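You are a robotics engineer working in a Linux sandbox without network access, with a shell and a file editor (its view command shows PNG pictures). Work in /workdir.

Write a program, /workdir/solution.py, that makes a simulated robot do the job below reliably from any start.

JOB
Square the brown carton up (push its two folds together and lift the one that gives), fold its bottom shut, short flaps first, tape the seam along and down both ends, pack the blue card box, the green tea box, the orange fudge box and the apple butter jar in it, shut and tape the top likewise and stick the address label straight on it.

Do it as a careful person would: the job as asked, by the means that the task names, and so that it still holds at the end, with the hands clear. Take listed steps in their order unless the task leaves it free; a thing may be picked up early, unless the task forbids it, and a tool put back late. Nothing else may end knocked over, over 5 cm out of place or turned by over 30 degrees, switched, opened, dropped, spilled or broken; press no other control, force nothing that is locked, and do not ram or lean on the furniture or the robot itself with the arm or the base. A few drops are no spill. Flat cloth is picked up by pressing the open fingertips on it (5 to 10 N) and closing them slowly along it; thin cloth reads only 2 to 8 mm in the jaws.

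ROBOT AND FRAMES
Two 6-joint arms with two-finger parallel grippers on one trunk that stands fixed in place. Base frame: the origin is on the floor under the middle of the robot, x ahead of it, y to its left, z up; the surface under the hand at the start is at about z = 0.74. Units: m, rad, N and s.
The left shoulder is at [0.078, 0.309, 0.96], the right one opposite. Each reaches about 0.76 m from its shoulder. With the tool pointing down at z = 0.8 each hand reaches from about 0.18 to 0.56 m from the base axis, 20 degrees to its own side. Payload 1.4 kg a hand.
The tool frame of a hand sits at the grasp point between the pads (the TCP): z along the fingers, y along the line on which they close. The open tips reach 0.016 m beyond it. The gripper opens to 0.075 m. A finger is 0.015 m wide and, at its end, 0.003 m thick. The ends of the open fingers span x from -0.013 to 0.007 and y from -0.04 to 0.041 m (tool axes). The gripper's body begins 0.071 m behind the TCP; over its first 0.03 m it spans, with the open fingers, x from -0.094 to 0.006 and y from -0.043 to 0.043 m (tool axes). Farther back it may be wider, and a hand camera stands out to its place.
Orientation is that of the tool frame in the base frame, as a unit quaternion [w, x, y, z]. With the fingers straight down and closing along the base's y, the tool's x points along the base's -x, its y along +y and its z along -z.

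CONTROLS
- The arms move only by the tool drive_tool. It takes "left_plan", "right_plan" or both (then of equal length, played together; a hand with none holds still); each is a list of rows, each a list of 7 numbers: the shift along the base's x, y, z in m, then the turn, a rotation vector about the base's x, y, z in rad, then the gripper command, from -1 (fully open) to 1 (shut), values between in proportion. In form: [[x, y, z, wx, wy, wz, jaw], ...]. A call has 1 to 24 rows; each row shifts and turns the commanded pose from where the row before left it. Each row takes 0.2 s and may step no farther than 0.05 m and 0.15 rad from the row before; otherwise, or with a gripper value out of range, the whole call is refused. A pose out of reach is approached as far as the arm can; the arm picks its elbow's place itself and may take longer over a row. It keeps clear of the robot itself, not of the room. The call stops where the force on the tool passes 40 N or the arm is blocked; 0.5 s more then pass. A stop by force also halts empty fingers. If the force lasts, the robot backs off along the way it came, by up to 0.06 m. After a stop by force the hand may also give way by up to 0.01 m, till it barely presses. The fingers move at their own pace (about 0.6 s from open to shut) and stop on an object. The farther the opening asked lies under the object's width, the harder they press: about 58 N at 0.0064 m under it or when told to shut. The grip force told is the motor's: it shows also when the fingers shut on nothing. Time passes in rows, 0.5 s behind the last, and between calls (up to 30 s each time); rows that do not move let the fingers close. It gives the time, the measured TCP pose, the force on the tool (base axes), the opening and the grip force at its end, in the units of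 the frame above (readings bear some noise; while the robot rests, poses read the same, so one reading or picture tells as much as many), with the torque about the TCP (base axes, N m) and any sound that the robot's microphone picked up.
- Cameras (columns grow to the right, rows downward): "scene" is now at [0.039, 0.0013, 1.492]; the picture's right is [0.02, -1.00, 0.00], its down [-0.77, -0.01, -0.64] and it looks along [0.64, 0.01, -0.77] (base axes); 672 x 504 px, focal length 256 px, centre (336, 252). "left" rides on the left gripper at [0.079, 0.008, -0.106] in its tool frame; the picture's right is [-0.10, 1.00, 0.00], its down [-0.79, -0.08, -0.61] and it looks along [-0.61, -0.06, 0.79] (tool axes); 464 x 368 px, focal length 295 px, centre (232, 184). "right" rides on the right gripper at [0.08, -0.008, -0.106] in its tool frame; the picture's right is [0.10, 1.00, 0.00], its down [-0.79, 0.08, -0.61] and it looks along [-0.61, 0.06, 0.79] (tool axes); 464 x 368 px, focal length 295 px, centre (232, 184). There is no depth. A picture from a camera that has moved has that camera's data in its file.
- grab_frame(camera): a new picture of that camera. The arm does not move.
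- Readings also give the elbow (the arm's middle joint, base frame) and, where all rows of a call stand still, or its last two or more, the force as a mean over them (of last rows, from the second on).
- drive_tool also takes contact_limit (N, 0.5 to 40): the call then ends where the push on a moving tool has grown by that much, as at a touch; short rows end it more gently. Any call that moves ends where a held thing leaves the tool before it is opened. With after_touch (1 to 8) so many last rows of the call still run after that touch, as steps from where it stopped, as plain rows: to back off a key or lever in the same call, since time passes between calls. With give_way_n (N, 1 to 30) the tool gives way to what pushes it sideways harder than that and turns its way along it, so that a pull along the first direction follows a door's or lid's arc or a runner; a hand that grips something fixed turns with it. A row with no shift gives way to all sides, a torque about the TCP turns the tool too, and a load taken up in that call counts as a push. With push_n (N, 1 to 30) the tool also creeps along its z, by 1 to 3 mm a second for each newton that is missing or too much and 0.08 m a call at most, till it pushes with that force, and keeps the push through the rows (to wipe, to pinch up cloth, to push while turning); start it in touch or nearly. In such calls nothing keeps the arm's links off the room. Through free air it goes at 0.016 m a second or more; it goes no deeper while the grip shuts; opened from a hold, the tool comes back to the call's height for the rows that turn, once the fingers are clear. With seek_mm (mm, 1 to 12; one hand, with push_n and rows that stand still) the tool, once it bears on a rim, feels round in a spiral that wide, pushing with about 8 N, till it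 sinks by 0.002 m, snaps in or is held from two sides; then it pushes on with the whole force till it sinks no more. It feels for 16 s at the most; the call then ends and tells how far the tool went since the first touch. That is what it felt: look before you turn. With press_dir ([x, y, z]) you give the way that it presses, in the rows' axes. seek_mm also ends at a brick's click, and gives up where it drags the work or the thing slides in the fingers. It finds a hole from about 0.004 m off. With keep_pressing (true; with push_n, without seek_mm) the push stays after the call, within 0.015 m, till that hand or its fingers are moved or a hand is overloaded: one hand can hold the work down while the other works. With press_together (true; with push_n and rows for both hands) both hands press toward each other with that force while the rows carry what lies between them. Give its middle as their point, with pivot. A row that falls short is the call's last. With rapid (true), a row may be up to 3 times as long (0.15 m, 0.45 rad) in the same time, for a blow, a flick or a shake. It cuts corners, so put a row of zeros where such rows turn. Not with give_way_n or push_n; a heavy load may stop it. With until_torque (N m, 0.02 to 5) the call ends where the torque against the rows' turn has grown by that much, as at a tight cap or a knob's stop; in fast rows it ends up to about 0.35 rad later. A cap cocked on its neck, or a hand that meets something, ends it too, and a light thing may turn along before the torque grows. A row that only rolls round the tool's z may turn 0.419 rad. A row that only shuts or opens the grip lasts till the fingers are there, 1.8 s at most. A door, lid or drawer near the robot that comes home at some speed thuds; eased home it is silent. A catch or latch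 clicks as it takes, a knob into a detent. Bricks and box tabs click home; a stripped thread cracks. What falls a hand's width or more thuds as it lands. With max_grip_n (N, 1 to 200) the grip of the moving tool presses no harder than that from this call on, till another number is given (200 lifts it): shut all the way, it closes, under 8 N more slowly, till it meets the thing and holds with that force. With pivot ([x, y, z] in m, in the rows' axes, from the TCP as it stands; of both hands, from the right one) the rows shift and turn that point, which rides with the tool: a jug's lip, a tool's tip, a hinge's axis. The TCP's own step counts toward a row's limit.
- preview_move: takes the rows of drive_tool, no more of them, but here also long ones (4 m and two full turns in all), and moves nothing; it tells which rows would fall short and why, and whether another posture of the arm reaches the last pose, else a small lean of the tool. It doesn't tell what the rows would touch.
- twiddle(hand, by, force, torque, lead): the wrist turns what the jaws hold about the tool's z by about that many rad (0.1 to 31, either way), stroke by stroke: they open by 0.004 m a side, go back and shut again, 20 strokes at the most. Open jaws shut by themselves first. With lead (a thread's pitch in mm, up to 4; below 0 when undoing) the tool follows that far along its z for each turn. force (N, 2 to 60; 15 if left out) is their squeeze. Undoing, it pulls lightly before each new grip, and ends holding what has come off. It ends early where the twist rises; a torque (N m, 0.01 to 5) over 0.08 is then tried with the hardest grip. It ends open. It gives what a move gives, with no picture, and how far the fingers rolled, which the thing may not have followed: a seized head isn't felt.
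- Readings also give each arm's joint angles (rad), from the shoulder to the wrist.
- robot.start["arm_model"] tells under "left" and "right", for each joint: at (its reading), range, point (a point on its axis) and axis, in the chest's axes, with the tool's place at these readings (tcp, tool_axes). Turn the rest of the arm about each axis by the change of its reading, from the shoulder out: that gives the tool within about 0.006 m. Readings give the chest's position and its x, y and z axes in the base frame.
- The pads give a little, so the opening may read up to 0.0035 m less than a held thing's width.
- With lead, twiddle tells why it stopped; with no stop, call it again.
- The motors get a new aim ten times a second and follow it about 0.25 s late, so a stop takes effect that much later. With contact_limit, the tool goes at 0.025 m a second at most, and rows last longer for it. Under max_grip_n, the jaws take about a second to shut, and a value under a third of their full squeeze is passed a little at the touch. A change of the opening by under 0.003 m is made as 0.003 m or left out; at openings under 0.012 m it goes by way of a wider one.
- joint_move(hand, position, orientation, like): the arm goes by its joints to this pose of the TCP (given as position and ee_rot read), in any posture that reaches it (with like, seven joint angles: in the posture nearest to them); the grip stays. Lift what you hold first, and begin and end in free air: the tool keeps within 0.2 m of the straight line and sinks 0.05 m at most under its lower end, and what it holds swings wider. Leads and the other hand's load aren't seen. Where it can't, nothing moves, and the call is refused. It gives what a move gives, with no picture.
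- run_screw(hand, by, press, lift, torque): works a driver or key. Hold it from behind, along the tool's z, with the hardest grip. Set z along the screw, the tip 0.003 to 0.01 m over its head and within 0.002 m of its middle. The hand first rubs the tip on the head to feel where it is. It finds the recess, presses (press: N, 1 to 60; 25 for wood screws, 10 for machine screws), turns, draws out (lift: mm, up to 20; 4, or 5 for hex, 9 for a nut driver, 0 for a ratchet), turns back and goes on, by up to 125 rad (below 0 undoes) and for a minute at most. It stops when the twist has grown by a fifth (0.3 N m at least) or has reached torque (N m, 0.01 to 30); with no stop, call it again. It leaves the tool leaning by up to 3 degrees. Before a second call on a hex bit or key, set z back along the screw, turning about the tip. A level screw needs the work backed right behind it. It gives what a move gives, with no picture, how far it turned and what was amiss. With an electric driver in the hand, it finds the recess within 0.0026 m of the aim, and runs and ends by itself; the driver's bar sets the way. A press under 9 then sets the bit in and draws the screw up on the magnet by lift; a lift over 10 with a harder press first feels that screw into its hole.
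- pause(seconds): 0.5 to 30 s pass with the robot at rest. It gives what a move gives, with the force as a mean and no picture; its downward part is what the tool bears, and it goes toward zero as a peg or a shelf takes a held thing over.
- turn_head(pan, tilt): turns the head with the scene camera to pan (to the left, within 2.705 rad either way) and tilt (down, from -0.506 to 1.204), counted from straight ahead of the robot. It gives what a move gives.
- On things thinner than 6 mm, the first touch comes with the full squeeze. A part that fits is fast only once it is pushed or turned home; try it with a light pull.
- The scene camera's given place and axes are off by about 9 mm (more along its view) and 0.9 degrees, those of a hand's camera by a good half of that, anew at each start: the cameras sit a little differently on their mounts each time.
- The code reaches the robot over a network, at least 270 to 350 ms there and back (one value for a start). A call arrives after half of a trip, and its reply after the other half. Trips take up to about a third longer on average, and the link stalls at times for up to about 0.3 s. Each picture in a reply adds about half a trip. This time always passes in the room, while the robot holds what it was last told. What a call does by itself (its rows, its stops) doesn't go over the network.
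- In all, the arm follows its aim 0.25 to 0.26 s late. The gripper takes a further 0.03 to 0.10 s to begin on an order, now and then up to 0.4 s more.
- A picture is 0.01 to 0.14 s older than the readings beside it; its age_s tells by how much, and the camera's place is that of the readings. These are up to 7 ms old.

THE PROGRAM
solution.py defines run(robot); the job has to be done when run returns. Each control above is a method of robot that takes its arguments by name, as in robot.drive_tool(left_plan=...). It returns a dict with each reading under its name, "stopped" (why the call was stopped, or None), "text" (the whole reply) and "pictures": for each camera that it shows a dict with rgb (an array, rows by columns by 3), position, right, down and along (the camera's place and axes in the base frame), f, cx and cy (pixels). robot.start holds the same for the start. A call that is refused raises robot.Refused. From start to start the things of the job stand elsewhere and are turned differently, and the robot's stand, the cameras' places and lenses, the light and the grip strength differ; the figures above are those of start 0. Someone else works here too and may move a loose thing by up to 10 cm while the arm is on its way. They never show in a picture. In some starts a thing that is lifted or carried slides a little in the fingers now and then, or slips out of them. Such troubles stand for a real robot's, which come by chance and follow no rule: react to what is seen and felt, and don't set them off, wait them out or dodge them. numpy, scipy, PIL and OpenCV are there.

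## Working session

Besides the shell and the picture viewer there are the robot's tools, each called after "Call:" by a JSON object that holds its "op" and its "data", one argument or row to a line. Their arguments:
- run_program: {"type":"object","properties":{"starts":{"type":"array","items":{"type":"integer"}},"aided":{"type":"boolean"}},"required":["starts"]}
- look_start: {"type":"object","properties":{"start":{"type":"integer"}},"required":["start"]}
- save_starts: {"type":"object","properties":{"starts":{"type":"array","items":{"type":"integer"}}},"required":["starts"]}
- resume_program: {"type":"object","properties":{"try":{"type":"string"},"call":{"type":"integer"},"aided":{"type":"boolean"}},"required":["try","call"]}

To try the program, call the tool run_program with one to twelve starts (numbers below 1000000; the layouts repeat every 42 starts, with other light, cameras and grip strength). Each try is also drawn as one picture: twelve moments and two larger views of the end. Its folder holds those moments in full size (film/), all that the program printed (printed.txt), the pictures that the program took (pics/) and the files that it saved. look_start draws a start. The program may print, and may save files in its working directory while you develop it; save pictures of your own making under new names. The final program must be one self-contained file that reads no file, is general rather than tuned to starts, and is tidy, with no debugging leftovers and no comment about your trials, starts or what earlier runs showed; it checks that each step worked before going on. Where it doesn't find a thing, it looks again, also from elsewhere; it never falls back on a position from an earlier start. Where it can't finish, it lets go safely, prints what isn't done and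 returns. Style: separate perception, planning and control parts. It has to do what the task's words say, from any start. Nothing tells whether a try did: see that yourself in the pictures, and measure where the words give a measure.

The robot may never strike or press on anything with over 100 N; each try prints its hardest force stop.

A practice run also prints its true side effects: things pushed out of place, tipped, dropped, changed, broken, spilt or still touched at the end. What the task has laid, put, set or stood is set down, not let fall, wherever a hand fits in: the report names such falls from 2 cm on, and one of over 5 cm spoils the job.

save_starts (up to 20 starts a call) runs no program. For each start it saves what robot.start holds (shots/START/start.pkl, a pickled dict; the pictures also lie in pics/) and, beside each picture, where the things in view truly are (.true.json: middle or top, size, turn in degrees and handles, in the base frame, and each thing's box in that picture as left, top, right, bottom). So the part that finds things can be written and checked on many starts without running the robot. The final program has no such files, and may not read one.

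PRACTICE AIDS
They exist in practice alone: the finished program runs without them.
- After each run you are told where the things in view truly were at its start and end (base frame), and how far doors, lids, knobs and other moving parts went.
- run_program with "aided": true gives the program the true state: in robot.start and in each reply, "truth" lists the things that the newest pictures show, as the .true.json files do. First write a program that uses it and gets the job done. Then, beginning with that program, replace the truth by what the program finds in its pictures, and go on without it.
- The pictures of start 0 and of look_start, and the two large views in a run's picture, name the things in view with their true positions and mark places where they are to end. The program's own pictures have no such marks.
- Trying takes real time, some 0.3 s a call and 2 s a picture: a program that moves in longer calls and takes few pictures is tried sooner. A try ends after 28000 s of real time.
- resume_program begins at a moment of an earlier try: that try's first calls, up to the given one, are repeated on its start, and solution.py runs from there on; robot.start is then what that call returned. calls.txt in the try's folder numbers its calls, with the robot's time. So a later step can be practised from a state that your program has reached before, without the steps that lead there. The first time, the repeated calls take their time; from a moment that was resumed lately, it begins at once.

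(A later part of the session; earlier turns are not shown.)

View /workdir/v/a.png

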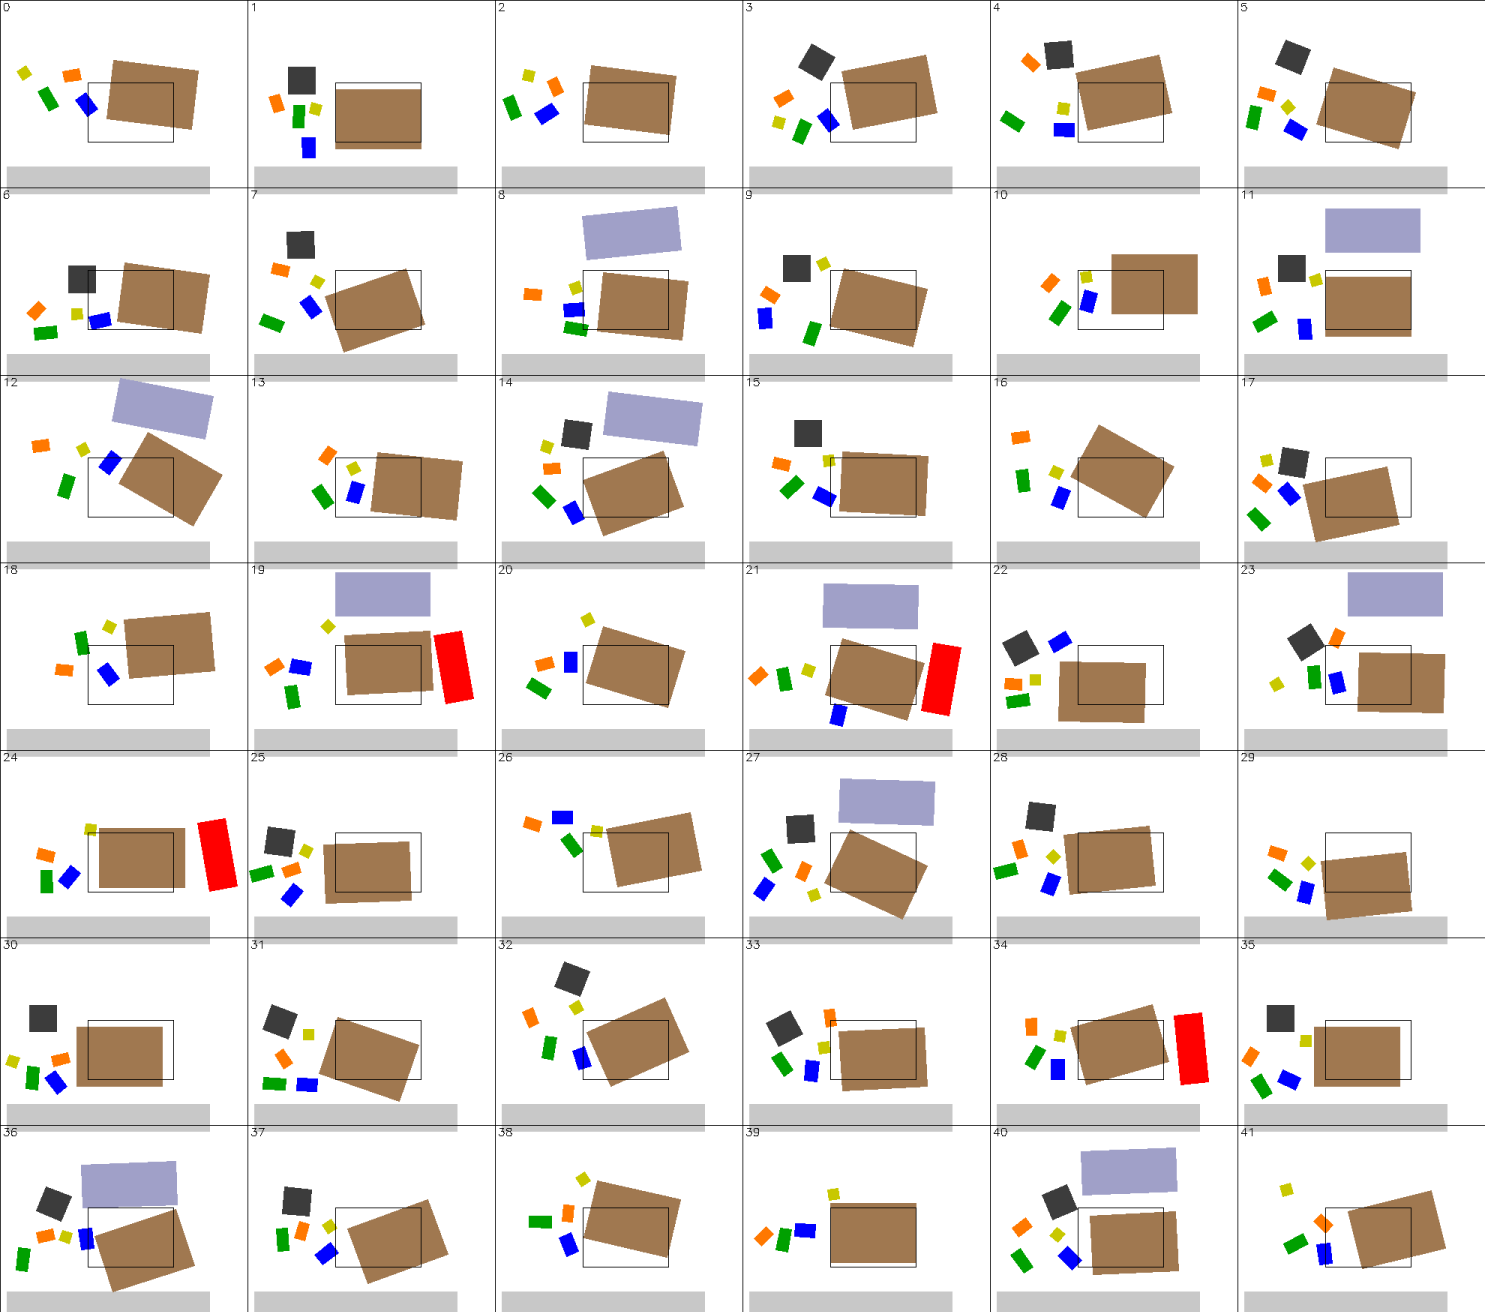

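```bash
cd /workdir && cat > aik.py <<'E'
LO=V(-2.583,-1.536,.035,-1.536,.035,-2.059); HI=V(3.019,2.059,3.054,1.536,3.107,2.059)
def aik(h,p,R):
    """closed form IK, batched: p(...,3), R(...,3,3) -> q(...,6), margin(...)"""
    sg=1 if h==L else -1
    w=p-R@V(.0439,0,.1663)-V(.06,.3*sg,.96); az=np.arctan2(w[...,1],w[...,0]); c,s=np.cos(az),np.sin(az)
    er=np.stack([c,s,0*c],-1); et=np.stack([-s,c,0*c],-1); z=R[...,2]
    yaw=np.arcsin(np.clip((z*et).sum(-1),-1,1)); pit=np.arctan2(-z[...,2],(z*er).sum(-1))
    r=np.hypot(w[...,0],w[...,1])-.02-.074*np.cos(pit); u=w[...,2]+.074*np.sin(pit)
    a,f,d=.264,np.hypot(.245,.06),np.hypot(r,u); k=(d*d-a*a-f*f)/(2*a*f); bend=np.arccos(np.clip(k,-1,1))
    q2=np.arctan2(r,u)-np.arctan2(f*np.sin(bend),a+f*np.cos(bend)); q3=bend+np.arctan2(.06,.245)
    up=er*np.sin(pit)[...,None]+V(0,0,1)*np.cos(pit)[...,None]; side=np.cross(up,z)
    roll=np.arctan2((R[...,0]*side).sum(-1),-(R[...,0]*up).sum(-1))
    q=np.stack([-sg*az,q2,q3,pit-q2-q3+np.pi/2,np.pi/2+sg*yaw,-sg*roll],-1)
    m=np.minimum(np.minimum(q-LO,HI-q).min(-1),np.where(k>1,(a+f-d)*10,bend-.2))
    return q,m
E
cat aik.py >> lib.py; python3 - <<'E'
from lib import *
rs=np.random.RandomState(0)
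for h in ARM:
    e=[]
    for i in range(200):
        q=V(0,.3,1.5,0,1.57,0)+rs.uniform(-1,1,6)*V(1,.6,.9,1.4,1.4,2); p,R=ARM[h].fk(q); qq,m=aik(h,p,R); e.append(np.abs(q-qq).max())
    print(np.percentile(e,[50,90,100]))
c=V(.43,-.148,.922)
for h,sg in((L,-1),(Rr,1)):
  for ry in(-50,-40,-30,-20,-10):
    print(h,ry,[ (rx,round(float(min(aik(h,*T(c+V(sg*x,0,z),Rx(rx)@Ry(ry)@DOWN)[:2])[1] for x,z in((.1,.06),(.02,0),(.1,.1)))),2)) for rx in(np.array([0,15,30,45,60])*(-1 if h==L else 1)).tolist()])
E
```

```text
[0.     0.     3.1416]
[0.     0.     3.1416]
left -50 [(0, 0.05), (-15, 0.67), (-30, 0.92), (-45, 0.84), (-60, 0.74)]
left -40 [(0, -0.19), (-15, 0.49), (-30, 0.92), (-45, 0.86), (-60, 0.76)]
left -30 [(0, -0.4), (-15, 0.26), (-30, 0.78), (-45, 0.9), (-60, 0.79)]
left -20 [(0, -0.61), (-15, -0.07), (-30, 0.63), (-45, 0.95), (-60, 0.84)]
left -10 [(0, -0.81), (-15, -0.29), (-30, 0.43), (-45, 0.91), (-60, 0.9)]
right -50 [(0, 0.88), (15, 0.78), (30, 0.67), (45, 0.57), (60, 0.47)]
right -40 [(0, 0.69), (15, 0.83), (30, 0.85), (45, 0.74), (60, 0.63)]
right -30 [(0, 0.33), (15, 0.51), (30, 0.7), (45, 0.92), (60, 0.68)]
right -20 [(0, -0.19), (15, -0.08), (30, 0.34), (45, 0.57), (60, 0.57)]
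right -10 [(0, -0.56), (15, -0.38), (30, -0.19), (45, -0.06), (60, 0.34)]
```

```bash
cd /workdir
python3 - <<'E'
s=open('s2.py').read()
s=s.replace("RR={L:W@Rz(-12)@Rx(-50)@DOWN,Rr:W@Ry(-55)@Rx(15)@DOWN}","RR={L:W@Rx(-45)@Ry(-40)@DOWN,Rr:W@Rx(20)@Ry(-30)@DOWN}")
s=s.replace("        sg=1 if h==L else -1\n        a=np.radians(th); t=","        sg=-1 if h==L else 1\n        a=np.radians(th); t=")
s=s.replace("""    b.go(Rr,*T(c+W@V(-.12,-.08,.12),RR[Rr],1),quiet=1)
    b.go(L,*T(c+W@V(.06,.06,.12),W@Rx(-55)@DOWN,1),quiet=1)
    b.go(L,*T(c+W@V(.10,.0,.10),RR[L],1),quiet=1)
""","""    b.go2(T(c+W@V(-.11,.03,.11),RR[L],1),T(c+W@V(.10,0,.105),RR[Rr],1))
""")
open('s2.py','w').write(s)
E
cat s2.py > e.py; cat >> e.py <<'E'
def run(robot):
    b=Bot(robot)
    longs(b)
E
./mk.sh e.py
```

```text
(no output)
```

Call:
{"op": "resume_program", "data": {
  "try": "034_start19",
  "call": 69,
  "aided": true
}}

```text
start 19: the program ran to its end; ended at 158 s after 12 calls; force stops 0; side effects: none; picture: runs/036_start19/film.png
truly, at the start (base frame, m): blue card box middle [0.434, 0.144, 0.75], turned -100.0 degrees; brown carton inside top [0.404, -0.172, 0.823], turned -87.0 degrees; green tea box middle [0.302, 0.18, 0.759], turned 10.0 degrees; orange fudge box middle [0.436, 0.259, 0.755], turned 123.0 degrees; apple butter jar middle [0.615, 0.021, 0.764], turned 136.0 degrees; address label middle [0.565, 0.14, 0.815], turned -90.0 degrees; brown carton left bottom flap middle [0.36, -0.144, 0.748], turned to 0.0 degrees (shut 90.0, open 0.0); brown carton front bottom flap middle [0.358, -0.174, 0.742], turned to 0.0 degrees (shut 90.0, open 0.0); brown carton left wall middle [0.447, -0.14, 0.748], turned to 2.0 degrees (shut 90.0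, open 0.0); brown carton back bottom flap middle [0.364, -0.334, 0.751], turned to 0.0 degrees (shut 90.0, open 0.0); brown carton back wall middle [0.456, -0.33, 0.751], turned to 178.0 degrees (shut 90.0, open 0.0); brown carton left top flap middle [0.535, -0.136, 0.748], turned to 0.0 degrees (shut 90.0, open 0.0); brown carton front top flap middle [0.54, -0.166, 0.742], turned to 0.0 degrees (shut 90.0, open 0.0); brown carton back top flap middle [0.547, -0.326, 0.751], turned to 0.0 degrees (shut 90.0, open 0.0); red tape gun middle [0.434, -0.536, 0.769], turned 10.0 degrees; leaflet middle [0.759, -0.22, 0.873], turned -90.0 degrees
truly, at the end (base frame, m): brown carton middle [0.423, -0.132, 0.871], turned -115.0 degrees; blue card box middle [0.434, 0.144, 0.75], turned -100.0 degrees; brown carton inside top [0.498, -0.166, 0.916], turned -115.0 degrees; green tea box middle [0.302, 0.18, 0.759], turned 10.0 degrees; orange fudge box middle [0.436, 0.259, 0.755], turned 123.0 degrees; apple butter jar middle [0.621, 0.023, 0.764], turned 136.0 degrees; brown carton front bottom flap middle [0.424, -0.132, 0.963], turned to 1.1 degrees (shut 90.0, open 0.0); brown carton back bottom flap middle [0.569, -0.205, 0.963], turned to 0.7 degrees (shut 90.0, open 0.0); brown carton left bottom flap middle [0.527, -0.1, 0.935], turned to 66.3 degrees (shut 90.0, open 0.0); brown carton right bottom flap middle [0.467, -0.236, 0.931], turned to 71.2 degrees (shut 90.0, open 0.0); brown carton back wall middle [0.57, -0.205, 0.871], turned to 92.0 degrees (shut 90.0, open 0.0); brown carton right wall middle [0.45, -0.27, 0.871], turned to 88.0 degrees (shut 90.0, open 0.0); brown carton left wall middle [0.544, -0.067, 0.871], turned to 88.0 degrees (shut 90.0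, open 0.0); brown carton front top flap middle [0.424, -0.132, 0.78], turned to 0.2 degrees (shut 90.0, open 0.0); brown carton left top flap middle [0.543, -0.068, 0.784], turned to 1.3 degrees (shut 90.0, open 0.0); leaflet middle [0.759, -0.22, 0.873], turned -90.0 degrees
truly, parts that move: brown carton left bottom flap turns from 90 (shut) to 0 (open) degrees: 0 at the start, 0 to 68.6 on the way, 66.3 at the end; brown carton front bottom flap turns from 90 (shut) to 0 (open) degrees: 0 at the start, 0 to 7.3 on the way, 1.1 at the end; brown carton left wall turns from 90 (shut) to 0 (open) degrees: 2 at the start, 2 to 90 on the way, 88 at the end; brown carton back bottom flap turns from 90 (shut) to 0 (open) degrees: 0 at the start, -1.4 to 7.2 on the way, 0.7 at the end; brown carton back wall turns from 90 (shut) to 0 (open) degrees: 178 at the start, 90 to 178 on the way, 92 at the end; brown carton left top flap turns from 90 (shut) to 0 (open) degrees: 0 at the start, 0 to 1.3 on the way, 1.3 at the end; brown carton front top flap turns from 90 (shut) to 0 (open) degrees: 0 at the start, -14.7 to 1.2 on the way, 0.2 at the end; brown carton back top flap turns from 90 (shut) to 0 (open) degrees: 0 at the start, 0 to 3.6 on the way, 3.6 at the end
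   BOX [ 430 -148  871] top [-0. -0. -1.] left [ 0.04  1.   -0.  ] 10 lbf=67 lw=87 rbf=72 rw=87
135s l tip [ 320 -111 1034] err [-1  1  2] 0.8deg push [ 1.1 -1.9 -1. ] g0.0
135s r tip [ 530 -154 1029] err [ 0 -3  2] 0.6deg push [-0.   0.1 -0.6] g0.0
136s l tip [ 326 -142  991] err [-2  1  7] 0.7deg push [ 2.2 -3.7 -2.6] g0.0
136s r tip [ 536 -154  987] err [ 4 -2  3] 0.9deg push [-0.1 -0.1 -0.5] g0.0
138s l tip [ 340 -146  969]  push [ 9.3 -5.5 -5. ] g0.0
138s r tip [ 514 -160  990]  push [-7.5  0.9 -1. ] g0.0
   BOX [ 423 -148  871] top [ 0. -0. -1.] left [ 0.19  0.98 -0.  ] 11 bbf=7 fbf=5 lbf=67 lw=89 rbf=72 rw=89
141s l tip [ 351 -150  964]  push [ 13.7 -13.2 -13.1] g0.0
141s r tip [ 524 -171  995]  push [-12.2   2.7  -4.1] g0.0
   BOX [ 433 -155  871] top [-0. -0. -1.] left [ 0.24  0.97 -0.  ] 10 bbf=7 fbf=6 ftf=-4 lbf=67 lw=89 rbf=72 rw=89
144s l tip [ 362 -159  957]  push [ 14.2 -18.6 -19.6] g0.0
144s r tip [ 540 -175  997]  push [-13.    3.5  -8.1] g0.0
   BOX [ 447 -159  869] top [ 0. -0. -1.] left [ 0.24  0.97 -0.  ] 10 bbf=6 fbf=6 ftf=-14 lbf=67 lw=90 rbf=72 rw=90
158s l tip [ 362 -156 1026] err [-2  2 -1] 0.7deg push [ 0.2 -0.6 -0.3] g0.0
158s r tip [ 536 -175 1065] err [ 1 -1  2] 0.4deg push [ 0.1  0.2 -0.4] g0.0
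   BOX [ 497 -168  871] top [ 0. -0. -1.] left [0.43 0.9  0.  ] 10 lbf=66 lw=88 rbf=71 rw=88
```

```bash
cd /workdir
python3 - <<'E'
s=open('s2.py').read()
i=s.index('def shorts'); j=s.index('def longs')
s=s[:i]+'''def shorts(b,end=150,r=.06):
    c,W=stand_pose(b)
    def tip(h,th,off=.005,F=0):
        sg=1 if h==L else -1; a=np.radians(th)
        t=T(c+W@V(.02*min(1,max(th,0)/90),sg*(.1117-r*np.sin(a)+off*np.cos(a)),-.004+r*np.cos(a)+off*np.sin(a)),W@Ry(-15)@Rx(-sg*np.interp(th,[0,90,150],[50,38,20]))@Rz(-sg*90)@DOWN,1)
        return b.ff(h,t,W@V(0,-sg*np.cos(a),-np.sin(a))*F)
    for h,sg in((L,1),(Rr,-1)): b.go(h,*T(c+W@V(0,sg*.15,.11),tip(h,0)[1],1),quiet=1)
    b.go2(tip(L,0,.02),tip(Rr,0,.02))
    for ths in(range(-5,91,5),range(95,end+1,5)):
        b.rows({h:b.path(h,[tip(h,t,F=np.interp(t,[0,20,150],[0,2.5,8])) for t in ths],n=1) for h in ARM}); b.show(L); b.show(Rr); box_pose(b)
    b.note(b.robot.pause(seconds=6))
    b.rows({h:b.path(h,[tip(h,t) for t in range(end,60,-10)],n=1) for h in ARM}); box_pose(b)
    b.go2(*[T(c+W@V(0,sg*.11,.11),tip(h,0)[1],1) for h,sg in((L,1),(Rr,-1))]); box_pose(b)
'''+s[j:]
open('s2.py','w').write(s)
E
cat s2.py > e.py; cat >> e.py <<'E'
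def run(robot):
    b=Bot(robot)
    shorts(b)
    assert min(t['now'] for t in b.r['truth'] if t['name'].endswith(('left bottom flap','right bottom flap')))>80
    longs(b)
E
./mk.sh e.py
```

```text
(no output)
```

Call:
{"op": "resume_program", "data": {
  "try": "034_start19",
  "call": 69,
  "aided": true
}}

```text
start 19: the program ran to its end; ended at 189 s after 25 calls; force stops 0; side effects: none; picture: runs/037_start19/film.png
truly, at the start (base frame, m): blue card box middle [0.434, 0.144, 0.75], turned -100.0 degrees; brown carton inside top [0.404, -0.172, 0.823], turned -87.0 degrees; green tea box middle [0.302, 0.18, 0.759], turned 10.0 degrees; orange fudge box middle [0.436, 0.259, 0.755], turned 123.0 degrees; apple butter jar middle [0.615, 0.021, 0.764], turned 136.0 degrees; address label middle [0.565, 0.14, 0.815], turned -90.0 degrees; brown carton left bottom flap middle [0.36, -0.144, 0.748], turned to 0.0 degrees (shut 90.0, open 0.0); brown carton front bottom flap middle [0.358, -0.174, 0.742], turned to 0.0 degrees (shut 90.0, open 0.0); brown carton left wall middle [0.447, -0.14, 0.748], turned to 2.0 degrees (shut 90.0, open 0.0); brown carton back bottom flap middle [0.364, -0.334, 0.751], turned to 0.0 degrees (shut 90.0, open 0.0); brown carton back wall middle [0.456, -0.33, 0.751], turned to 178.0 degrees (shut 90.0, open 0.0); brown carton left top flap middle [0.535, -0.136, 0.748], turned to 0.0 degrees (shut 90.0, open 0.0); brown carton front top flap middle [0.54, -0.166, 0.742], turned to 0.0 degrees (shut 90.0, open 0.0); brown carton back top flap middle [0.547, -0.326, 0.751], turned to 0.0 degrees (shut 90.0, open 0.0); red tape gun middle [0.434, -0.536, 0.769], turned 10.0 degrees; leaflet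 middle [0.759, -0.22, 0.873], turned -90.0 degrees
truly, at the end (base frame, m): brown carton middle [0.409, -0.121, 0.871], turned -119.0 degrees; blue card box middle [0.434, 0.144, 0.75], turned -100.0 degrees; brown carton inside top [0.481, -0.16, 0.916], turned -119.0 degrees; green tea box middle [0.302, 0.18, 0.759], turned 10.0 degrees; orange fudge box middle [0.436, 0.259, 0.755], turned 123.0 degrees; apple butter jar middle [0.621, 0.023, 0.764], turned 136.0 degrees; address label middle [0.565, 0.14, 0.815], turned -90.0 degrees; brown carton front bottom flap middle [0.411, -0.121, 0.963], turned to 2.1 degrees (shut 90.0, open 0.0); brown carton right bottom flap middle [0.446, -0.224, 0.913], turned to 97.5 degrees (shut 90.0, open 0.0); brown carton back bottom flap middle [0.531, -0.191, 0.956], turned to 34.5 degrees (shut 90.0, open 0.0); brown carton left bottom flap middle [0.514, -0.099, 0.913], turned to 96.8 degrees (shut 90.0, open 0.0); brown carton right wall middle [0.426, -0.259, 0.871], turned to 89.0 degrees (shut 90.0, open 0.0); brown carton back wall middle [0.551, -0.203, 0.871], turned to 91.0 degrees (shut 90.0, open 0.0); brown carton left wall middle [0.535, -0.064, 0.871], turned to 89.0 degrees (shut 90.0, open 0.0); brown carton front top flap middle [0.409, -0.121, 0.78], turned to 0.0 degrees (shut 90.0, open 0.0); brown carton left top flap middle [0.534, -0.065, 0.784], turned to 1.3 degrees (shut 90.0, open 0.0)
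truly, parts that move: brown carton left bottom flap turns from 90 (shut) to 0 (open) degrees: 0 at the start, 0 to 160.1 on the way, 96.8 at the end; brown carton front bottom flap turns from 90 (shut) to 0 (open) degrees: 0 at the start, 0 to 16.6 on the way, 2.1 at the end; brown carton left wall turns from 90 (shut) to 0 (open) degrees: 2 at the start, 2 to 89 on the way, 89 at the end; brown carton back bottom flap turns from 90 (shut) to 0 (open) degrees: 0 at the start, -1.4 to 44.7 on the way, 34.5 at the end; brown carton back wall turns from 90 (shut) to 0 (open) degrees: 178 at the start, 91 to 178 on the way, 91 at the end; brown carton left top flap turns from 90 (shut) to 0 (open) degrees: 0 at the start, 0 to 1.3 on the way, 1.3 at the end; brown carton front top flap turns from 90 (shut) to 0 (open) degrees: 0 at the start, -3 to 0.3 on the way, 0 at the end; brown carton back top flap turns from 90 (shut) to 0 (open) degrees: 0 at the start, 0 to 1.6 on the way, 0.7 at the end
   BOX [ 430 -148  871] top [-0. -0. -1.] left [ 0.04  1.   -0.  ] 10 lbf=67 lw=87 rbf=72 rw=87
  IK right [ 0.42  -0.309  1.042] [-0.32  0.28  1.38  1.54  0.67 -2.01] 0.01
141s l tip [434 -15 987] err [-1  1  9] 0.8deg push [ 1.9 -2.6 -2.6] g0.0
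141s r tip [ 424 -280  977] err [ 0 -1 -1] 2.9deg push [-0.8  0.1  0.9] g0.0
146s l tip [442 -88 915]  push [ 1.8 -1.4 -5.9] g0.0
146s r tip [ 436 -202  912]  push [-0.3 -0.2 -2.8] g0.0
   BOX [ 432 -148  871] top [ 0. -0. -1.] left [0.05 1.   0.  ] 10 lbf=107 lw=88 rbf=108 rw=88
150s l tip [442 -63 874]  push [ 3.5  5.8 -7.3] g0.0
150s r tip [ 433 -232  866]  push [ 1.7 -5.1 -6.2] g0.0
   BOX [ 433 -147  871] top [-0.  0. -1.] left [ 0.05  1.   -0.  ] 10 lbf=160 lw=87 rbf=161 rw=87
   BOX [ 438 -147  871] top [ 0. -0. -1.] left [ 0.03  1.   -0.  ] 10 lbf=104 lw=87 rbf=104 rw=87
162s l tip [ 432  -36 1035] err [-3  2  2] 0.8deg push [ 1.  -1.2 -1.1] g0.0
162s r tip [ 423 -257 1031] err [-2  0 -1] 2.5deg push [-0.9  0.3  0.6] g0.0
   BOX [ 438 -147  871] top [ 0. -0. -1.] left [ 0.03  1.   -0.  ] 10 lbf=104 lw=87 rbf=104 rw=87
   BOX [ 438 -147  871] top [ 0. -0. -1.] left [ 0.03  1.   -0.  ] 10 lbf=104 lw=87 rbf=104 rw=87
167s l tip [ 328 -112 1035] err [-1  1  3] 0.8deg push [ 1.2 -1.9 -1.2] g0.0
167s r tip [ 539 -149 1028] err [2 1 1] 2.3deg push [0.5 0.  0.2] g0.0
168s l tip [ 334 -142  991] err [-2  2  7] 1.0deg push [ 2.1 -3.3 -2.6] g0.0
168s r tip [ 544 -148  985] err [4 2 1] 2.2deg push [ 0.1 -0.1  0.3] g0.0
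171s l tip [ 362 -143  969]  push [ 7.2 -3.9 -3.8] g0.0
171s r tip [ 505 -153  979]  push [-4.6  0.4  0. ] g0.0
   BOX [ 441 -148  871] top [ 0.  0. -1.] left [0.19 0.98 0.  ] 10 bbf=28 fbf=11 lbf=96 lw=87 rbf=97 rw=87
174s l tip [ 369 -148  949]  push [10.2 -6.9 -8.4] g0.0
174s r tip [ 499 -153  971]  push [-7.5  0.4 -2.4] g0.0
   BOX [ 449 -150  871] top [ 0.  0. -1.] left [0.19 0.98 0.  ] 10 bbf=44 fbf=16 ftf=-3 lbf=96 lw=87 rbf=97 rw=87
176s l tip [ 396 -119  876]  push [ 2.  -3.  -3.5] g0.0
176s r tip [ 443 -156  909]  push [ 0.6  1.2 -2.9] g0.0
   BOX [ 486 -161  871] top [-0. -0. -1.] left [ 0.49  0.87 -0.  ] 10 bbf=35 fbf=2 lbf=96 lw=89 rbf=97 rw=89
188s l tip [ 397 -119  952] err [-1  1  3] 0.5deg push [ 1.9 -2.8 -1.8] g0.0
188s r tip [ 443 -152  978] err [-1  3 -2] 2.5deg push [0.1 0.1 1.1] g0.0
   BOX [ 480 -162  871] top [-0. -0. -1.] left [ 0.49  0.87 -0.  ] 10 bbf=34 fbf=2 lbf=96 lw=89 rbf=97 rw=89
```

```bash
cd /workdir
python3 - <<'E'
s=open('lib.py').read()
s=s.replace("    def tip(s,h):","""    def stiff(s,h,at=TIP):
        p,R,P,A=ARM[h].fk(s.q(h),True); Jv=np.cross(A,p+R@at-P); return np.linalg.inv(Jv.T@(Jv/KP[:,None]))
    def follow(s,paths,every=2,gain=.6,fmax=7,at=TIP,extra=None,log=False):
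        \"\"\"paths: hand -> [(pose,F)]; integrates the position error into a force\"\"\"
        X=extra or {h:np.zeros(3) for h in paths}; n=len(next(iter(paths.values())))
        for i in range(0,n,every):
            s.rows({h:s.path(h,[s.ff(h,t,F+X[h],at=at) for t,F in P[i:i+every]],n=1) for h,P in paths.items()})
            for h,P in paths.items():
                t=P[min(n,i+every)-1][0]; e=t[0]+t[1]@at-s.p(h)-s.R(h)@at
                X[h]=X[h]+gain*s.stiff(h,at)@e; X[h]*=min(1,fmax/np.linalg.norm(X[h]))
                if log: print(h[0],np.round(e*1000).astype(int),np.round(X[h],1),end=' ')
            if log: print()
        return X
    def tip(s,h):""")
open('lib.py','w').write(s)
s=open('s2.py').read()
i=s.index('def longs')
s=s[:i]+'''def longs(b,r=.064):
    c,W=stand_pose(b)
    RR={L:W@Rx(-35)@Ry(-50)@DOWN,Rr:W@Rx(15)@Ry(-30)@DOWN}
    def tip(h,th,off=.006):
        sg=-1 if h==L else 1; a=np.radians(th)
        return T(c+W@V(sg*(.0817-r*np.sin(a)+off*np.cos(a)),sg*.004,r*np.cos(a)+off*np.sin(a)),RR[h],1),W@V(-sg*np.cos(a),0,-np.sin(a))*np.interp(th,[-5,5,90],[0,2.8,6])
    b.go2(T(c+W@V(-.11,.03,.11),RR[L],1),T(c+W@V(.10,0,.105),RR[Rr],1))
    b.go2(tip(L,0,.02)[0],tip(Rr,0,.02)[0])
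    X=b.follow({h:[tip(h,t) for t in range(-10,41,5)] for h in ARM},log=True); box_pose(b)
    X=b.follow({h:[tip(h,t) for t in range(45,91,5)] for h in ARM},extra=X,log=True); box_pose(b)
    b.note(b.robot.pause(seconds=10))
    b.go2(*[(b.p(h)+[0,0,.07],RR[h]) for h in(L,Rr)],step=.01); box_pose(b)
'''
open('s2.py','w').write(s)
E
cat s2.py > e.py; cat >> e.py <<'E'
def run(robot):
    b=Bot(robot)
    longs(b)
E
grep -n "grab" runs/037_start19/calls.txt | tail -9 | tr '\n' ' '; ./mk.sh e.py
```

```text
75:75 146.3 s grab_frame 77:77 150.2 s grab_frame 80:80 160.4 s grab_frame 82:82 162.6 s grab_frame 83:83 163.2 s grab_frame 87:87 171.4 s grab_frame 89:89 174.0 s grab_frame 91:91 176.5 s grab_frame 94:94 188.5 s grab_frame 
```

Call:
{"op": "resume_program", "data": {
  "try": "037_start19",
  "call": 82,
  "aided": true
}}

```text
start 19: the program ran to its end; ended at 198 s after 19 calls; force stops 0; side effects: none; picture: runs/038_start19/film.png
truly, at the start (base frame, m): blue card box middle [0.434, 0.144, 0.75], turned -100.0 degrees; brown carton inside top [0.404, -0.172, 0.823], turned -87.0 degrees; green tea box middle [0.302, 0.18, 0.759], turned 10.0 degrees; orange fudge box middle [0.436, 0.259, 0.755], turned 123.0 degrees; apple butter jar middle [0.615, 0.021, 0.764], turned 136.0 degrees; address label middle [0.565, 0.14, 0.815], turned -90.0 degrees; brown carton left bottom flap middle [0.36, -0.144, 0.748], turned to 0.0 degrees (shut 90.0, open 0.0); brown carton front bottom flap middle [0.358, -0.174, 0.742], turned to 0.0 degrees (shut 90.0, open 0.0); brown carton left wall middle [0.447, -0.14, 0.748], turned to 2.0 degrees (shut 90.0, open 0.0); brown carton back bottom flap middle [0.364, -0.334, 0.751],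 turned to 0.0 degrees (shut 90.0, open 0.0); brown carton back wall middle [0.456, -0.33, 0.751], turned to 178.0 degrees (shut 90.0, open 0.0); brown carton left top flap middle [0.535, -0.136, 0.748], turned to 0.0 degrees (shut 90.0, open 0.0); brown carton front top flap middle [0.54, -0.166, 0.742], turned to 0.0 degrees (shut 90.0, open 0.0); brown carton back top flap middle [0.547, -0.326, 0.751], turned to 0.0 degrees (shut 90.0, open 0.0); red tape gun middle [0.434, -0.536, 0.769], turned 10.0 degrees; leaflet middle [0.759, -0.22, 0.873], turned -90.0 degrees
truly, at the end (base frame, m): brown carton middle [0.425, -0.14, 0.871], turned -116.0 degrees; blue card box middle [0.434, 0.144, 0.75], turned -100.0 degrees; brown carton inside top [0.499, -0.175, 0.916], turned -116.0 degrees; green tea box middle [0.302, 0.18, 0.759], turned 10.0 degrees; orange fudge box middle [0.436, 0.259, 0.755], turned 123.0 degrees; apple butter jar middle [0.621, 0.023, 0.764], turned 136.0 degrees; brown carton front bottom flap middle [0.429, -0.142, 0.963], turned to 6.7 degrees (shut 90.0, open 0.0); brown carton left bottom flap middle [0.527, -0.113, 0.913], turned to 96.9 degrees (shut 90.0, open 0.0); brown carton back bottom flap middle [0.556, -0.21, 0.96], turned to 21.7 degrees (shut 90.0, open 0.0); brown carton right bottom flap middle [0.468, -0.243, 0.913], turned to 97.3 degrees (shut 90.0, open 0.0); brown carton left wall middle [0.546, -0.077, 0.871], turned to 87.6 degrees (shut 90.0, open 0.0); brown carton right wall middle [0.449, -0.279, 0.871], turned to 87.6 degrees (shut 90.0, open 0.0); brown carton back wall middle [0.569, -0.216, 0.871], turned to 92.4 degrees (shut 90.0, open 0.0); brown carton front top flap middle [0.425, -0.14, 0.78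], turned to 0.2 degrees (shut 90.0, open 0.0); brown carton left top flap middle [0.545, -0.078, 0.784], turned to 1.3 degrees (shut 90.0, open 0.0); leaflet middle [0.759, -0.22, 0.873], turned -90.0 degrees
truly, parts that move: brown carton left bottom flap turns from 90 (shut) to 0 (open) degrees: 0 at the start, 0 to 160.1 on the way, 96.9 at the end; brown carton front bottom flap turns from 90 (shut) to 0 (open) degrees: 0 at the start, 0 to 31 on the way, 6.7 at the end; brown carton left wall turns from 90 (shut) to 0 (open) degrees: 2 at the start, 2 to 88 on the way, 87.6 at the end; brown carton back bottom flap turns from 90 (shut) to 0 (open) degrees: 0 at the start, -1.4 to 51.9 on the way, 21.7 at the end; brown carton back wall turns from 90 (shut) to 0 (open) degrees: 178 at the start, 92 to 178 on the way, 92.4 at the end; brown carton left top flap turns from 90 (shut) to 0 (open) degrees: 0 at the start, 0 to 1.3 on the way, 1.3 at the end; brown carton front top flap turns from 90 (shut) to 0 (open) degrees: 0 at the start, -1.9 to 0.2 on the way, 0.2 at the end; brown carton back top flap turns from 90 (shut) to 0 (open) degrees: 0 at the start, 0 to 5.2 on the way, 5.2 at the end
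   BOX [ 438 -147  871] top [ 0. -0. -1.] left [ 0.03  1.   -0.  ] 10 lbf=104 lw=87 rbf=104 rw=87
167s l tip [ 329 -113 1038] err [1 0 5] 0.2deg push [ 1.3 -1.5 -0.9] g0.0
167s r tip [ 541 -150 1030] err [3 0 2] 0.9deg push [-0.4 -0.3 -0.2] g0.0
168s l tip [ 336 -147  991] err [0 0 4] 0.2deg push [ 1.6 -1.7 -1.2] g0.0
168s r tip [ 544 -146  986] err [4 0 0] 0.7deg push [-0.6 -0.5  0.4] g0.0
l [ 2 -1 -3] [ 0.8 -0.7 -0.6] r [-6 -1 -2] [-0.7 -0.2  0.2] 
l [ 1  2 -5] [ 1.3 -1.1 -1.2] r [0 0 2] [-0.9 -0.3  0.6] 
l [9 3 3] [ 2.6 -1.4 -1.5] r [-3  2  2] [-1.5 -0.2  1.2] 
l [9 0 9] [ 3.5 -1.6 -1.2] r [-8  4  2] [-2.7 -0.1  2.1] 
l [8 2 6] [ 4.4 -1.6 -1.1] r [-13   4  -4] [-4.   0.2  2.3] 
l [1 1 3] [ 4.  -1.1 -0.6] r [ 7 -3 -9] [-2.3  0.6  0.1] 
   BOX [ 492 -148  872] top [ 0.  0. -1.] left [0.16 0.99 0.  ] 10 bbf=21 fbf=11 lbf=98 lw=87 rbf=97 rw=87
l [-10 -16  17] [ 1.6 -0.8  1.3] r [24 -1 13] [-0.6  0.2  1. ] 
l [ -1 -10  13] [ 1.2 -1.2  2.2] r [13  0 10] [ 0.1 -0.1  1.9] 
l [ 7 -5 14] [ 1.6 -1.5  2.9] r [4 1 5] [ 0.2 -0.1  2.5] 
l [10 -2 15] [ 2.3 -1.4  3.6] r [-1  2  0] [0.  0.1 2.5] 
l [ 9 -3 11] [ 3.3 -1.9  3.8] r [-6  2 -2] [-0.6  0.3  2.6] 
   BOX [ 500 -161  877] top [ 0.07 -0.02 -1.  ] left [0.29 0.96 0.  ] 11 bbf=21 lbf=97 lw=87 rbf=97 rw=87
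197s l tip [ 415 -147  988] err [ 3 -1  1] 0.6deg push [ 0.4 -0.6  0.4] g0.0
197s r tip [ 461 -144  999] err [1 2 0] 0.1deg push [ 0.  -0.1  0.1] g0.0
   BOX [ 497 -178  871] top [-0.  0. -1.] left [0.45 0.9  0.  ] 10 bbf=21 fbf=6 lbf=96 lw=87 rbf=97 rw=87
```

```bash
cd /workdir
python3 - <<'E'
s=open('s2.py').read()
i=s.index('def longs')
s=s[:i]+'''def longs(b):
    c,W=stand_pose(b)
    RR={L:W@Ry(-30)@Rx(-45)@Rz(-90)@DOWN,Rr:W@Ry(-22)@Rx(40)@Rz(70)@DOWN}
    def tip(h,th,r=.06,off=.005):
        sg=-1 if h==L else 1; a=np.radians(th)
        return T(c+W@V(sg*(.0817-r*np.sin(a)+off*np.cos(a)),sg*.006*np.cos(a)-sg*.02*np.sin(a)**2,r*np.cos(a)+off*np.sin(a)),RR[h],1),W@V(-sg*np.cos(a),0,-np.sin(a))*np.interp(th,[-5,5,90],[0,2.8,6])
    b.go2(T(c+W@V(-.11,.03,.11),RR[L],1),T(c+W@V(.10,0,.10),RR[Rr],1))
    b.go2(tip(L,0,.04,.02)[0],tip(Rr,0,off=.02)[0])
    b.go(L,*b.ff(L,tip(L,0,.04,.003)[0],W@V(1,0,0)),step=.005)
    b.follow({Rr:[tip(Rr,t) for t in range(-10,91,5)]},every=3,log=True); box_pose(b)
    b.go(Rr,*b.ff(Rr,tip(Rr,90)[0],V(0,0,-12)),step=.005)
    b.go(L,*tip(L,0,.066,.012)[0],step=.01)
    b.follow({L:[tip(L,t,.064) for t in range(-10,91,5)]},every=3,log=True); box_pose(b); b.show(L); b.show(Rr)
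    b.note(b.robot.pause(seconds=10))
    b.go2(*[(b.p(h)+[0,0,.07],RR[h]) for h in(L,Rr)],step=.01); box_pose(b)
'''
open('s2.py','w').write(s)
E
cat s2.py > e.py; cat >> e.py <<'E'
def run(robot):
    b=Bot(robot)
    longs(b)
E
./mk.sh e.py 037 82
```

```text
82 162.6 s grab_frame
```

Call:
{"op": "resume_program", "data": {
  "try": "037_start19",
  "call": 82,
  "aided": true
}}

```text
start 19: the program ran to its end; ended at 208 s after 25 calls; force stops 0; side effects: none; picture: runs/039_start19/film.png
truly, at the start (base frame, m): blue card box middle [0.434, 0.144, 0.75], turned -100.0 degrees; brown carton inside top [0.404, -0.172, 0.823], turned -87.0 degrees; green tea box middle [0.302, 0.18, 0.759], turned 10.0 degrees; orange fudge box middle [0.436, 0.259, 0.755], turned 123.0 degrees; apple butter jar middle [0.615, 0.021, 0.764], turned 136.0 degrees; address label middle [0.565, 0.14, 0.815], turned -90.0 degrees; brown carton left bottom flap middle [0.36, -0.144, 0.748], turned to 0.0 degrees (shut 90.0, open 0.0); brown carton front bottom flap middle [0.358, -0.174, 0.742], turned to 0.0 degrees (shut 90.0, open 0.0); brown carton left wall middle [0.447, -0.14, 0.748], turned to 2.0 degrees (shut 90.0, open 0.0); brown carton back bottom flap middle [0.364, -0.334, 0.751], turned to 0.0 degrees (shut 90.0, open 0.0); brown carton back wall middle [0.456, -0.33, 0.751], turned to 178.0 degrees (shut 90.0, open 0.0); brown carton left top flap middle [0.535, -0.136, 0.748], turned to 0.0 degrees (shut 90.0, open 0.0); brown carton front top flap middle [0.54, -0.166, 0.742], turned to 0.0 degrees (shut 90.0, open 0.0); brown carton back top flap middle [0.547, -0.326, 0.751], turned to 0.0 degrees (shut 90.0, open 0.0);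 red tape gun middle [0.434, -0.536, 0.769], turned 10.0 degrees; leaflet middle [0.759, -0.22, 0.873], turned -90.0 degrees
truly, at the end (base frame, m): brown carton middle [0.347, -0.139, 0.871], turned -104.0 degrees; blue card box middle [0.434, 0.144, 0.75], turned -100.0 degrees; brown carton inside top [0.427, -0.158, 0.916], turned -104.0 degrees; green tea box middle [0.302, 0.18, 0.759], turned 10.0 degrees; orange fudge box middle [0.436, 0.259, 0.755], turned 123.0 degrees; apple butter jar middle [0.621, 0.023, 0.764], turned 136.0 degrees; address label middle [0.565, 0.14, 0.815], turned -90.0 degrees; brown carton back bottom flap middle [0.474, -0.174, 0.946], turned to 53.4 degrees (shut 90.0, open 0.0); brown carton front bottom flap middle [0.379, -0.147, 0.946], turned to 53.3 degrees (shut 90.0, open 0.0); brown carton left bottom flap middle [0.442, -0.091, 0.913], turned to 96.8 degrees (shut 90.0, open 0.0); brown carton right bottom flap middle [0.411, -0.23, 0.913], turned to 97.5 degrees (shut 90.0, open 0.0); brown carton back wall middle [0.506, -0.182, 0.871], turned to 91.6 degrees (shut 90.0, open 0.0); brown carton left wall middle [0.453, -0.052, 0.871], turned to 88.4 degrees (shut 90.0, open 0.0); brown carton right wall middle [0.4, -0.269, 0.871], turned to 88.4 degrees (shut 90.0, open 0.0); brown carton left top flap middle [0.453, -0.053, 0.784], turned to 1.3 degrees (shut 90.0, open 0.0); brown carton front top flap middle [0.348, -0.139, 0.78], turned to 1.0 degrees (shut 90.0, open 0.0)
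truly, parts that move: brown carton left bottom flap turns from 90 (shut) to 0 (open) degrees: 0 at the start, 0 to 104.8 on the way, 96.8 at the end; brown carton front bottom flap turns from 90 (shut) to 0 (open) degrees: 0 at the start, 0 to 90.5 on the way, 53.3 at the end; brown carton left wall turns from 90 (shut) to 0 (open) degrees: 2 at the start, 2 to 88.8 on the way, 88.4 at the end; brown carton back bottom flap turns from 90 (shut) to 0 (open) degrees: 0 at the start, -1.4 to 90.6 on the way, 53.4 at the end; brown carton back wall turns from 90 (shut) to 0 (open) degrees: 178 at the start, 91.2 to 178 on the way, 91.6 at the end; brown carton left top flap turns from 90 (shut) to 0 (open) degrees: 0 at the start, 0 to 1.3 on the way, 1.3 at the end; brown carton front top flap turns from 90 (shut) to 0 (open) degrees: 0 at the start, -0.7 to 3.9 on the way, 1 at the end; brown carton back top flap turns from 90 (shut) to 0 (open) degrees: 0 at the start, 0 to 1.6 on the way, 0.7 at the end
   BOX [ 438 -147  871] top [ 0. -0. -1.] left [ 0.03  1.   -0.  ] 10 lbf=104 lw=87 rbf=104 rw=87
165s l tip [ 326 -111 1036] err [-3  3  4] 0.9deg push [ 2.  -2.4 -1.5] g0.0
165s r tip [ 537 -149 1023] err [0 2 1] 2.4deg push [-0.6  0.1 -0.1] g0.0
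166s l tip [ 333 -147  969] err [-2  3  6] 0.7deg push [ 2.5 -3.  -2.6] g0.0
166s r tip [ 543 -143  985] err [4 1 3] 2.3deg push [-0.9 -0.  -0.1] g0.0
168s l tip [ 350 -147  969] err [-9  2  5] 1.3deg push [ 3.3 -3.5 -3. ] g0.0
r [-5 -1 -3] [-0.6 -0.3  0. ] 
r [-2 -1 -4] [-0.6 -0.3 -0.3] 
r [4 0 5] [-0.6 -0.5  0.3] 
r [-4 -2 -2] [-1.1 -0.9  0.5] 
r [-11  -2 -12] [-1.7 -0.9 -0.4] 
r [-18  -5 -19] [-3.  -1.5 -1.5] 
r [-3 -3 -6] [-2.9 -1.6 -2.3] 
   BOX [ 424 -156  871] top [-0.  0. -1.] left [0.12 0.99 0.  ] 11 bbf=90 fbf=3 ftf=2 lbf=96 lw=87 rbf=97 rw=87
180s r tip [ 463 -166  932] err [45 20 55] 14.6deg push [ -0.3   0.4 -12.8] g0.0
182s l tip [ 339 -146  985] err [-5  4 -3] 1.6deg push [ 1.5 -1.1 -0.6] g0.0
l [ 7 -4 -1] [ 1.6 -1.9 -1.3] 
l [ 8 -1 -1] [ 3.  -2.9 -2.2] 
l [12  5 -5] [ 4.6 -3.5 -3.2] 
l [ 7  9 -4] [ 5.  -2.5 -3.1] 
l [ 1 10 -7] [ 4.7 -1.2 -3. ] 
l [-17 -15   2] [ 3.1 -2.2 -2.7] 
l [-11  -9  -6] [ 2.9 -3.7 -3.6] 
   BOX [ 434 -157  871] top [-0.  0. -1.] left [0.12 0.99 0.  ] 11 bbf=90 fbf=90 ftf=3 lbf=96 lw=87 rbf=97 rw=87
192s l tip [ 432 -117  933]  push [  2.7  -4.7 -10.1] g0.0
192s r tip [ 470 -168  933]  push [ -2.   -0.2 -11.1] g0.0
207s l tip [ 428 -117 1004] err [-3  1  2] 0.9deg push [ 1.4 -1.3 -0.8] g0.0
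207s r tip [ 469 -167 1002] err [-1  1  0] 2.6deg push [-0.4  0.3 -0.1] g0.0
   BOX [ 426 -160  871] top [-0.  0. -1.] left [0.25 0.97 0.  ] 10 bbf=53 fbf=53 lbf=96 lw=88 rbf=97 rw=88
```

```bash
cd /workdir; tail -1 runs/039_start19/calls.txt
cat > e.py <<'E'
def look(b,h,at,d,R):
    o=V(.08,0,-.106); al=V(-.61,0,.79)
    b.go(h,V(*at)-R@(o+al*d),R,quiet=1); return b.pic(h)
def run(robot):
    b=Bot(robot)
    b.go(L,*T([.33,.15,1.0],Ry(-20)@DOWN),quiet=1)
    b.go(Rr,*T([.40,-.40,1.0],Ry(-20)@DOWN,-1),quiet=1)
    look(b,Rr,(.47,-.54,.77),.27,Ry(10)@DOWN)
    look(b,Rr,(.55,-.56,.77),.15,Ry(5)@DOWN)
    b.go(Rr,*T([.40,-.45,.92],DOWN),quiet=1)
    print([t for t in b.r['truth'] if 'tape' in t['name']])
E
./mk.sh e.py
```

```text
107 207.6 s grab_frame
```

Call:
{"op": "resume_program", "data": {
  "try": "039_start19",
  "call": 107,
  "aided": true
}}

```text
start 19: the program ran to its end; ended at 219 s after 5 calls; force stops 0; side effects: none; picture: runs/040_start19/film.png
truly, at the start (base frame, m): blue card box middle [0.434, 0.144, 0.75], turned -100.0 degrees; brown carton inside top [0.404, -0.172, 0.823], turned -87.0 degrees; green tea box middle [0.302, 0.18, 0.759], turned 10.0 degrees; orange fudge box middle [0.436, 0.259, 0.755], turned 123.0 degrees; apple butter jar middle [0.615, 0.021, 0.764], turned 136.0 degrees; address label middle [0.565, 0.14, 0.815], turned -90.0 degrees; brown carton left bottom flap middle [0.36, -0.144, 0.748], turned to 0.0 degrees (shut 90.0, open 0.0); brown carton front bottom flap middle [0.358, -0.174, 0.742], turned to 0.0 degrees (shut 90.0, open 0.0); brown carton left wall middle [0.447, -0.14, 0.748], turned to 2.0 degrees (shut 90.0, open 0.0); brown carton back bottom flap middle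 [0.364, -0.334, 0.751], turned to 0.0 degrees (shut 90.0, open 0.0); brown carton back wall middle [0.456, -0.33, 0.751], turned to 178.0 degrees (shut 90.0, open 0.0); brown carton left top flap middle [0.535, -0.136, 0.748], turned to 0.0 degrees (shut 90.0, open 0.0); brown carton front top flap middle [0.54, -0.166, 0.742], turned to 0.0 degrees (shut 90.0, open 0.0); brown carton back top flap middle [0.547, -0.326, 0.751], turned to 0.0 degrees (shut 90.0, open 0.0); red tape gun middle [0.434, -0.536, 0.769], turned 10.0 degrees; leaflet middle [0.759, -0.22, 0.873], turned -90.0 degrees
truly, at the end (base frame, m): brown carton middle [0.347, -0.139, 0.871], turned -104.0 degrees; blue card box middle [0.434, 0.144, 0.75], turned -100.0 degrees; brown carton inside top [0.427, -0.158, 0.916], turned -104.0 degrees; green tea box middle [0.302, 0.18, 0.759], turned 10.0 degrees; orange fudge box middle [0.436, 0.259, 0.755], turned 123.0 degrees; apple butter jar middle [0.621, 0.023, 0.764], turned 136.0 degrees; address label middle [0.565, 0.14, 0.815], turned -90.0 degrees; red tape gun middle [0.434, -0.536, 0.769], turned 10.0 degrees; brown carton right wall middle [0.4, -0.269, 0.871], turned to 88.4 degrees (shut 90.0, open 0.0); brown carton left wall middle [0.453, -0.052, 0.871], turned to 88.4 degrees (shut 90.0, open 0.0); brown carton right top flap middle [0.4, -0.269, 0.784], turned to -0.0 degrees (shut 90.0, open 0.0); brown carton left bottom flap middle [0.442, -0.091, 0.913], turned to 96.8 degrees (shut 90.0, open 0.0); brown carton front bottom flap middle [0.379, -0.147, 0.946], turned to 53.3 degrees (shut 90.0, open 0.0); brown carton right bottom flap middle [0.411, -0.23, 0.913], turned to 97.5 degrees (shut 90.0, open 0.0); label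 feeder middle [0.591, 0.14, 0.777], turned -90.0 degrees; brown carton back bottom flap middle [0.474, -0.174, 0.946], turned to 53.4 degrees (shut 90.0, open 0.0)
truly, parts that move: brown carton left bottom flap turns from 90 (shut) to 0 (open) degrees: 0 at the start, 0 to 104.8 on the way, 96.8 at the end; brown carton front bottom flap turns from 90 (shut) to 0 (open) degrees: 0 at the start, 0 to 90.5 on the way, 53.3 at the end; brown carton left wall turns from 90 (shut) to 0 (open) degrees: 2 at the start, 2 to 88.8 on the way, 88.4 at the end; brown carton back bottom flap turns from 90 (shut) to 0 (open) degrees: 0 at the start, -1.4 to 90.6 on the way, 53.4 at the end; brown carton back wall turns from 90 (shut) to 0 (open) degrees: 178 at the start, 91.2 to 178 on the way, 91.6 at the end; brown carton left top flap turns from 90 (shut) to 0 (open) degrees: 0 at the start, 0 to 1.3 on the way, 1.3 at the end; brown carton front top flap turns from 90 (shut) to 0 (open) degrees: 0 at the start, -0.7 to 3.3 on the way, 1 at the end; brown carton back top flap turns from 90 (shut) to 0 (open) degrees: 0 at the start, 0 to 11.7 on the way, 1 at the end
  IK right [ 0.405 -0.54   0.89 ] [-0.52  0.99  0.76  1.54  1.66 -0.52] 0.002
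  IK right [ 0.432 -0.544  0.869] [-0.5   1.21  0.41  1.54  1.65 -0.5 ] 0.047
  STOP right hand out of reach, approached as far as the arm can: row 1 (row 1: joint 4 at its end (1 is at the shoulder); short by 0.024 m and 0.0 rad)
```

```bash
cd /workdir && python3 hm.py 040 2 1.5 -2 -1
```

```text
(no output)
```

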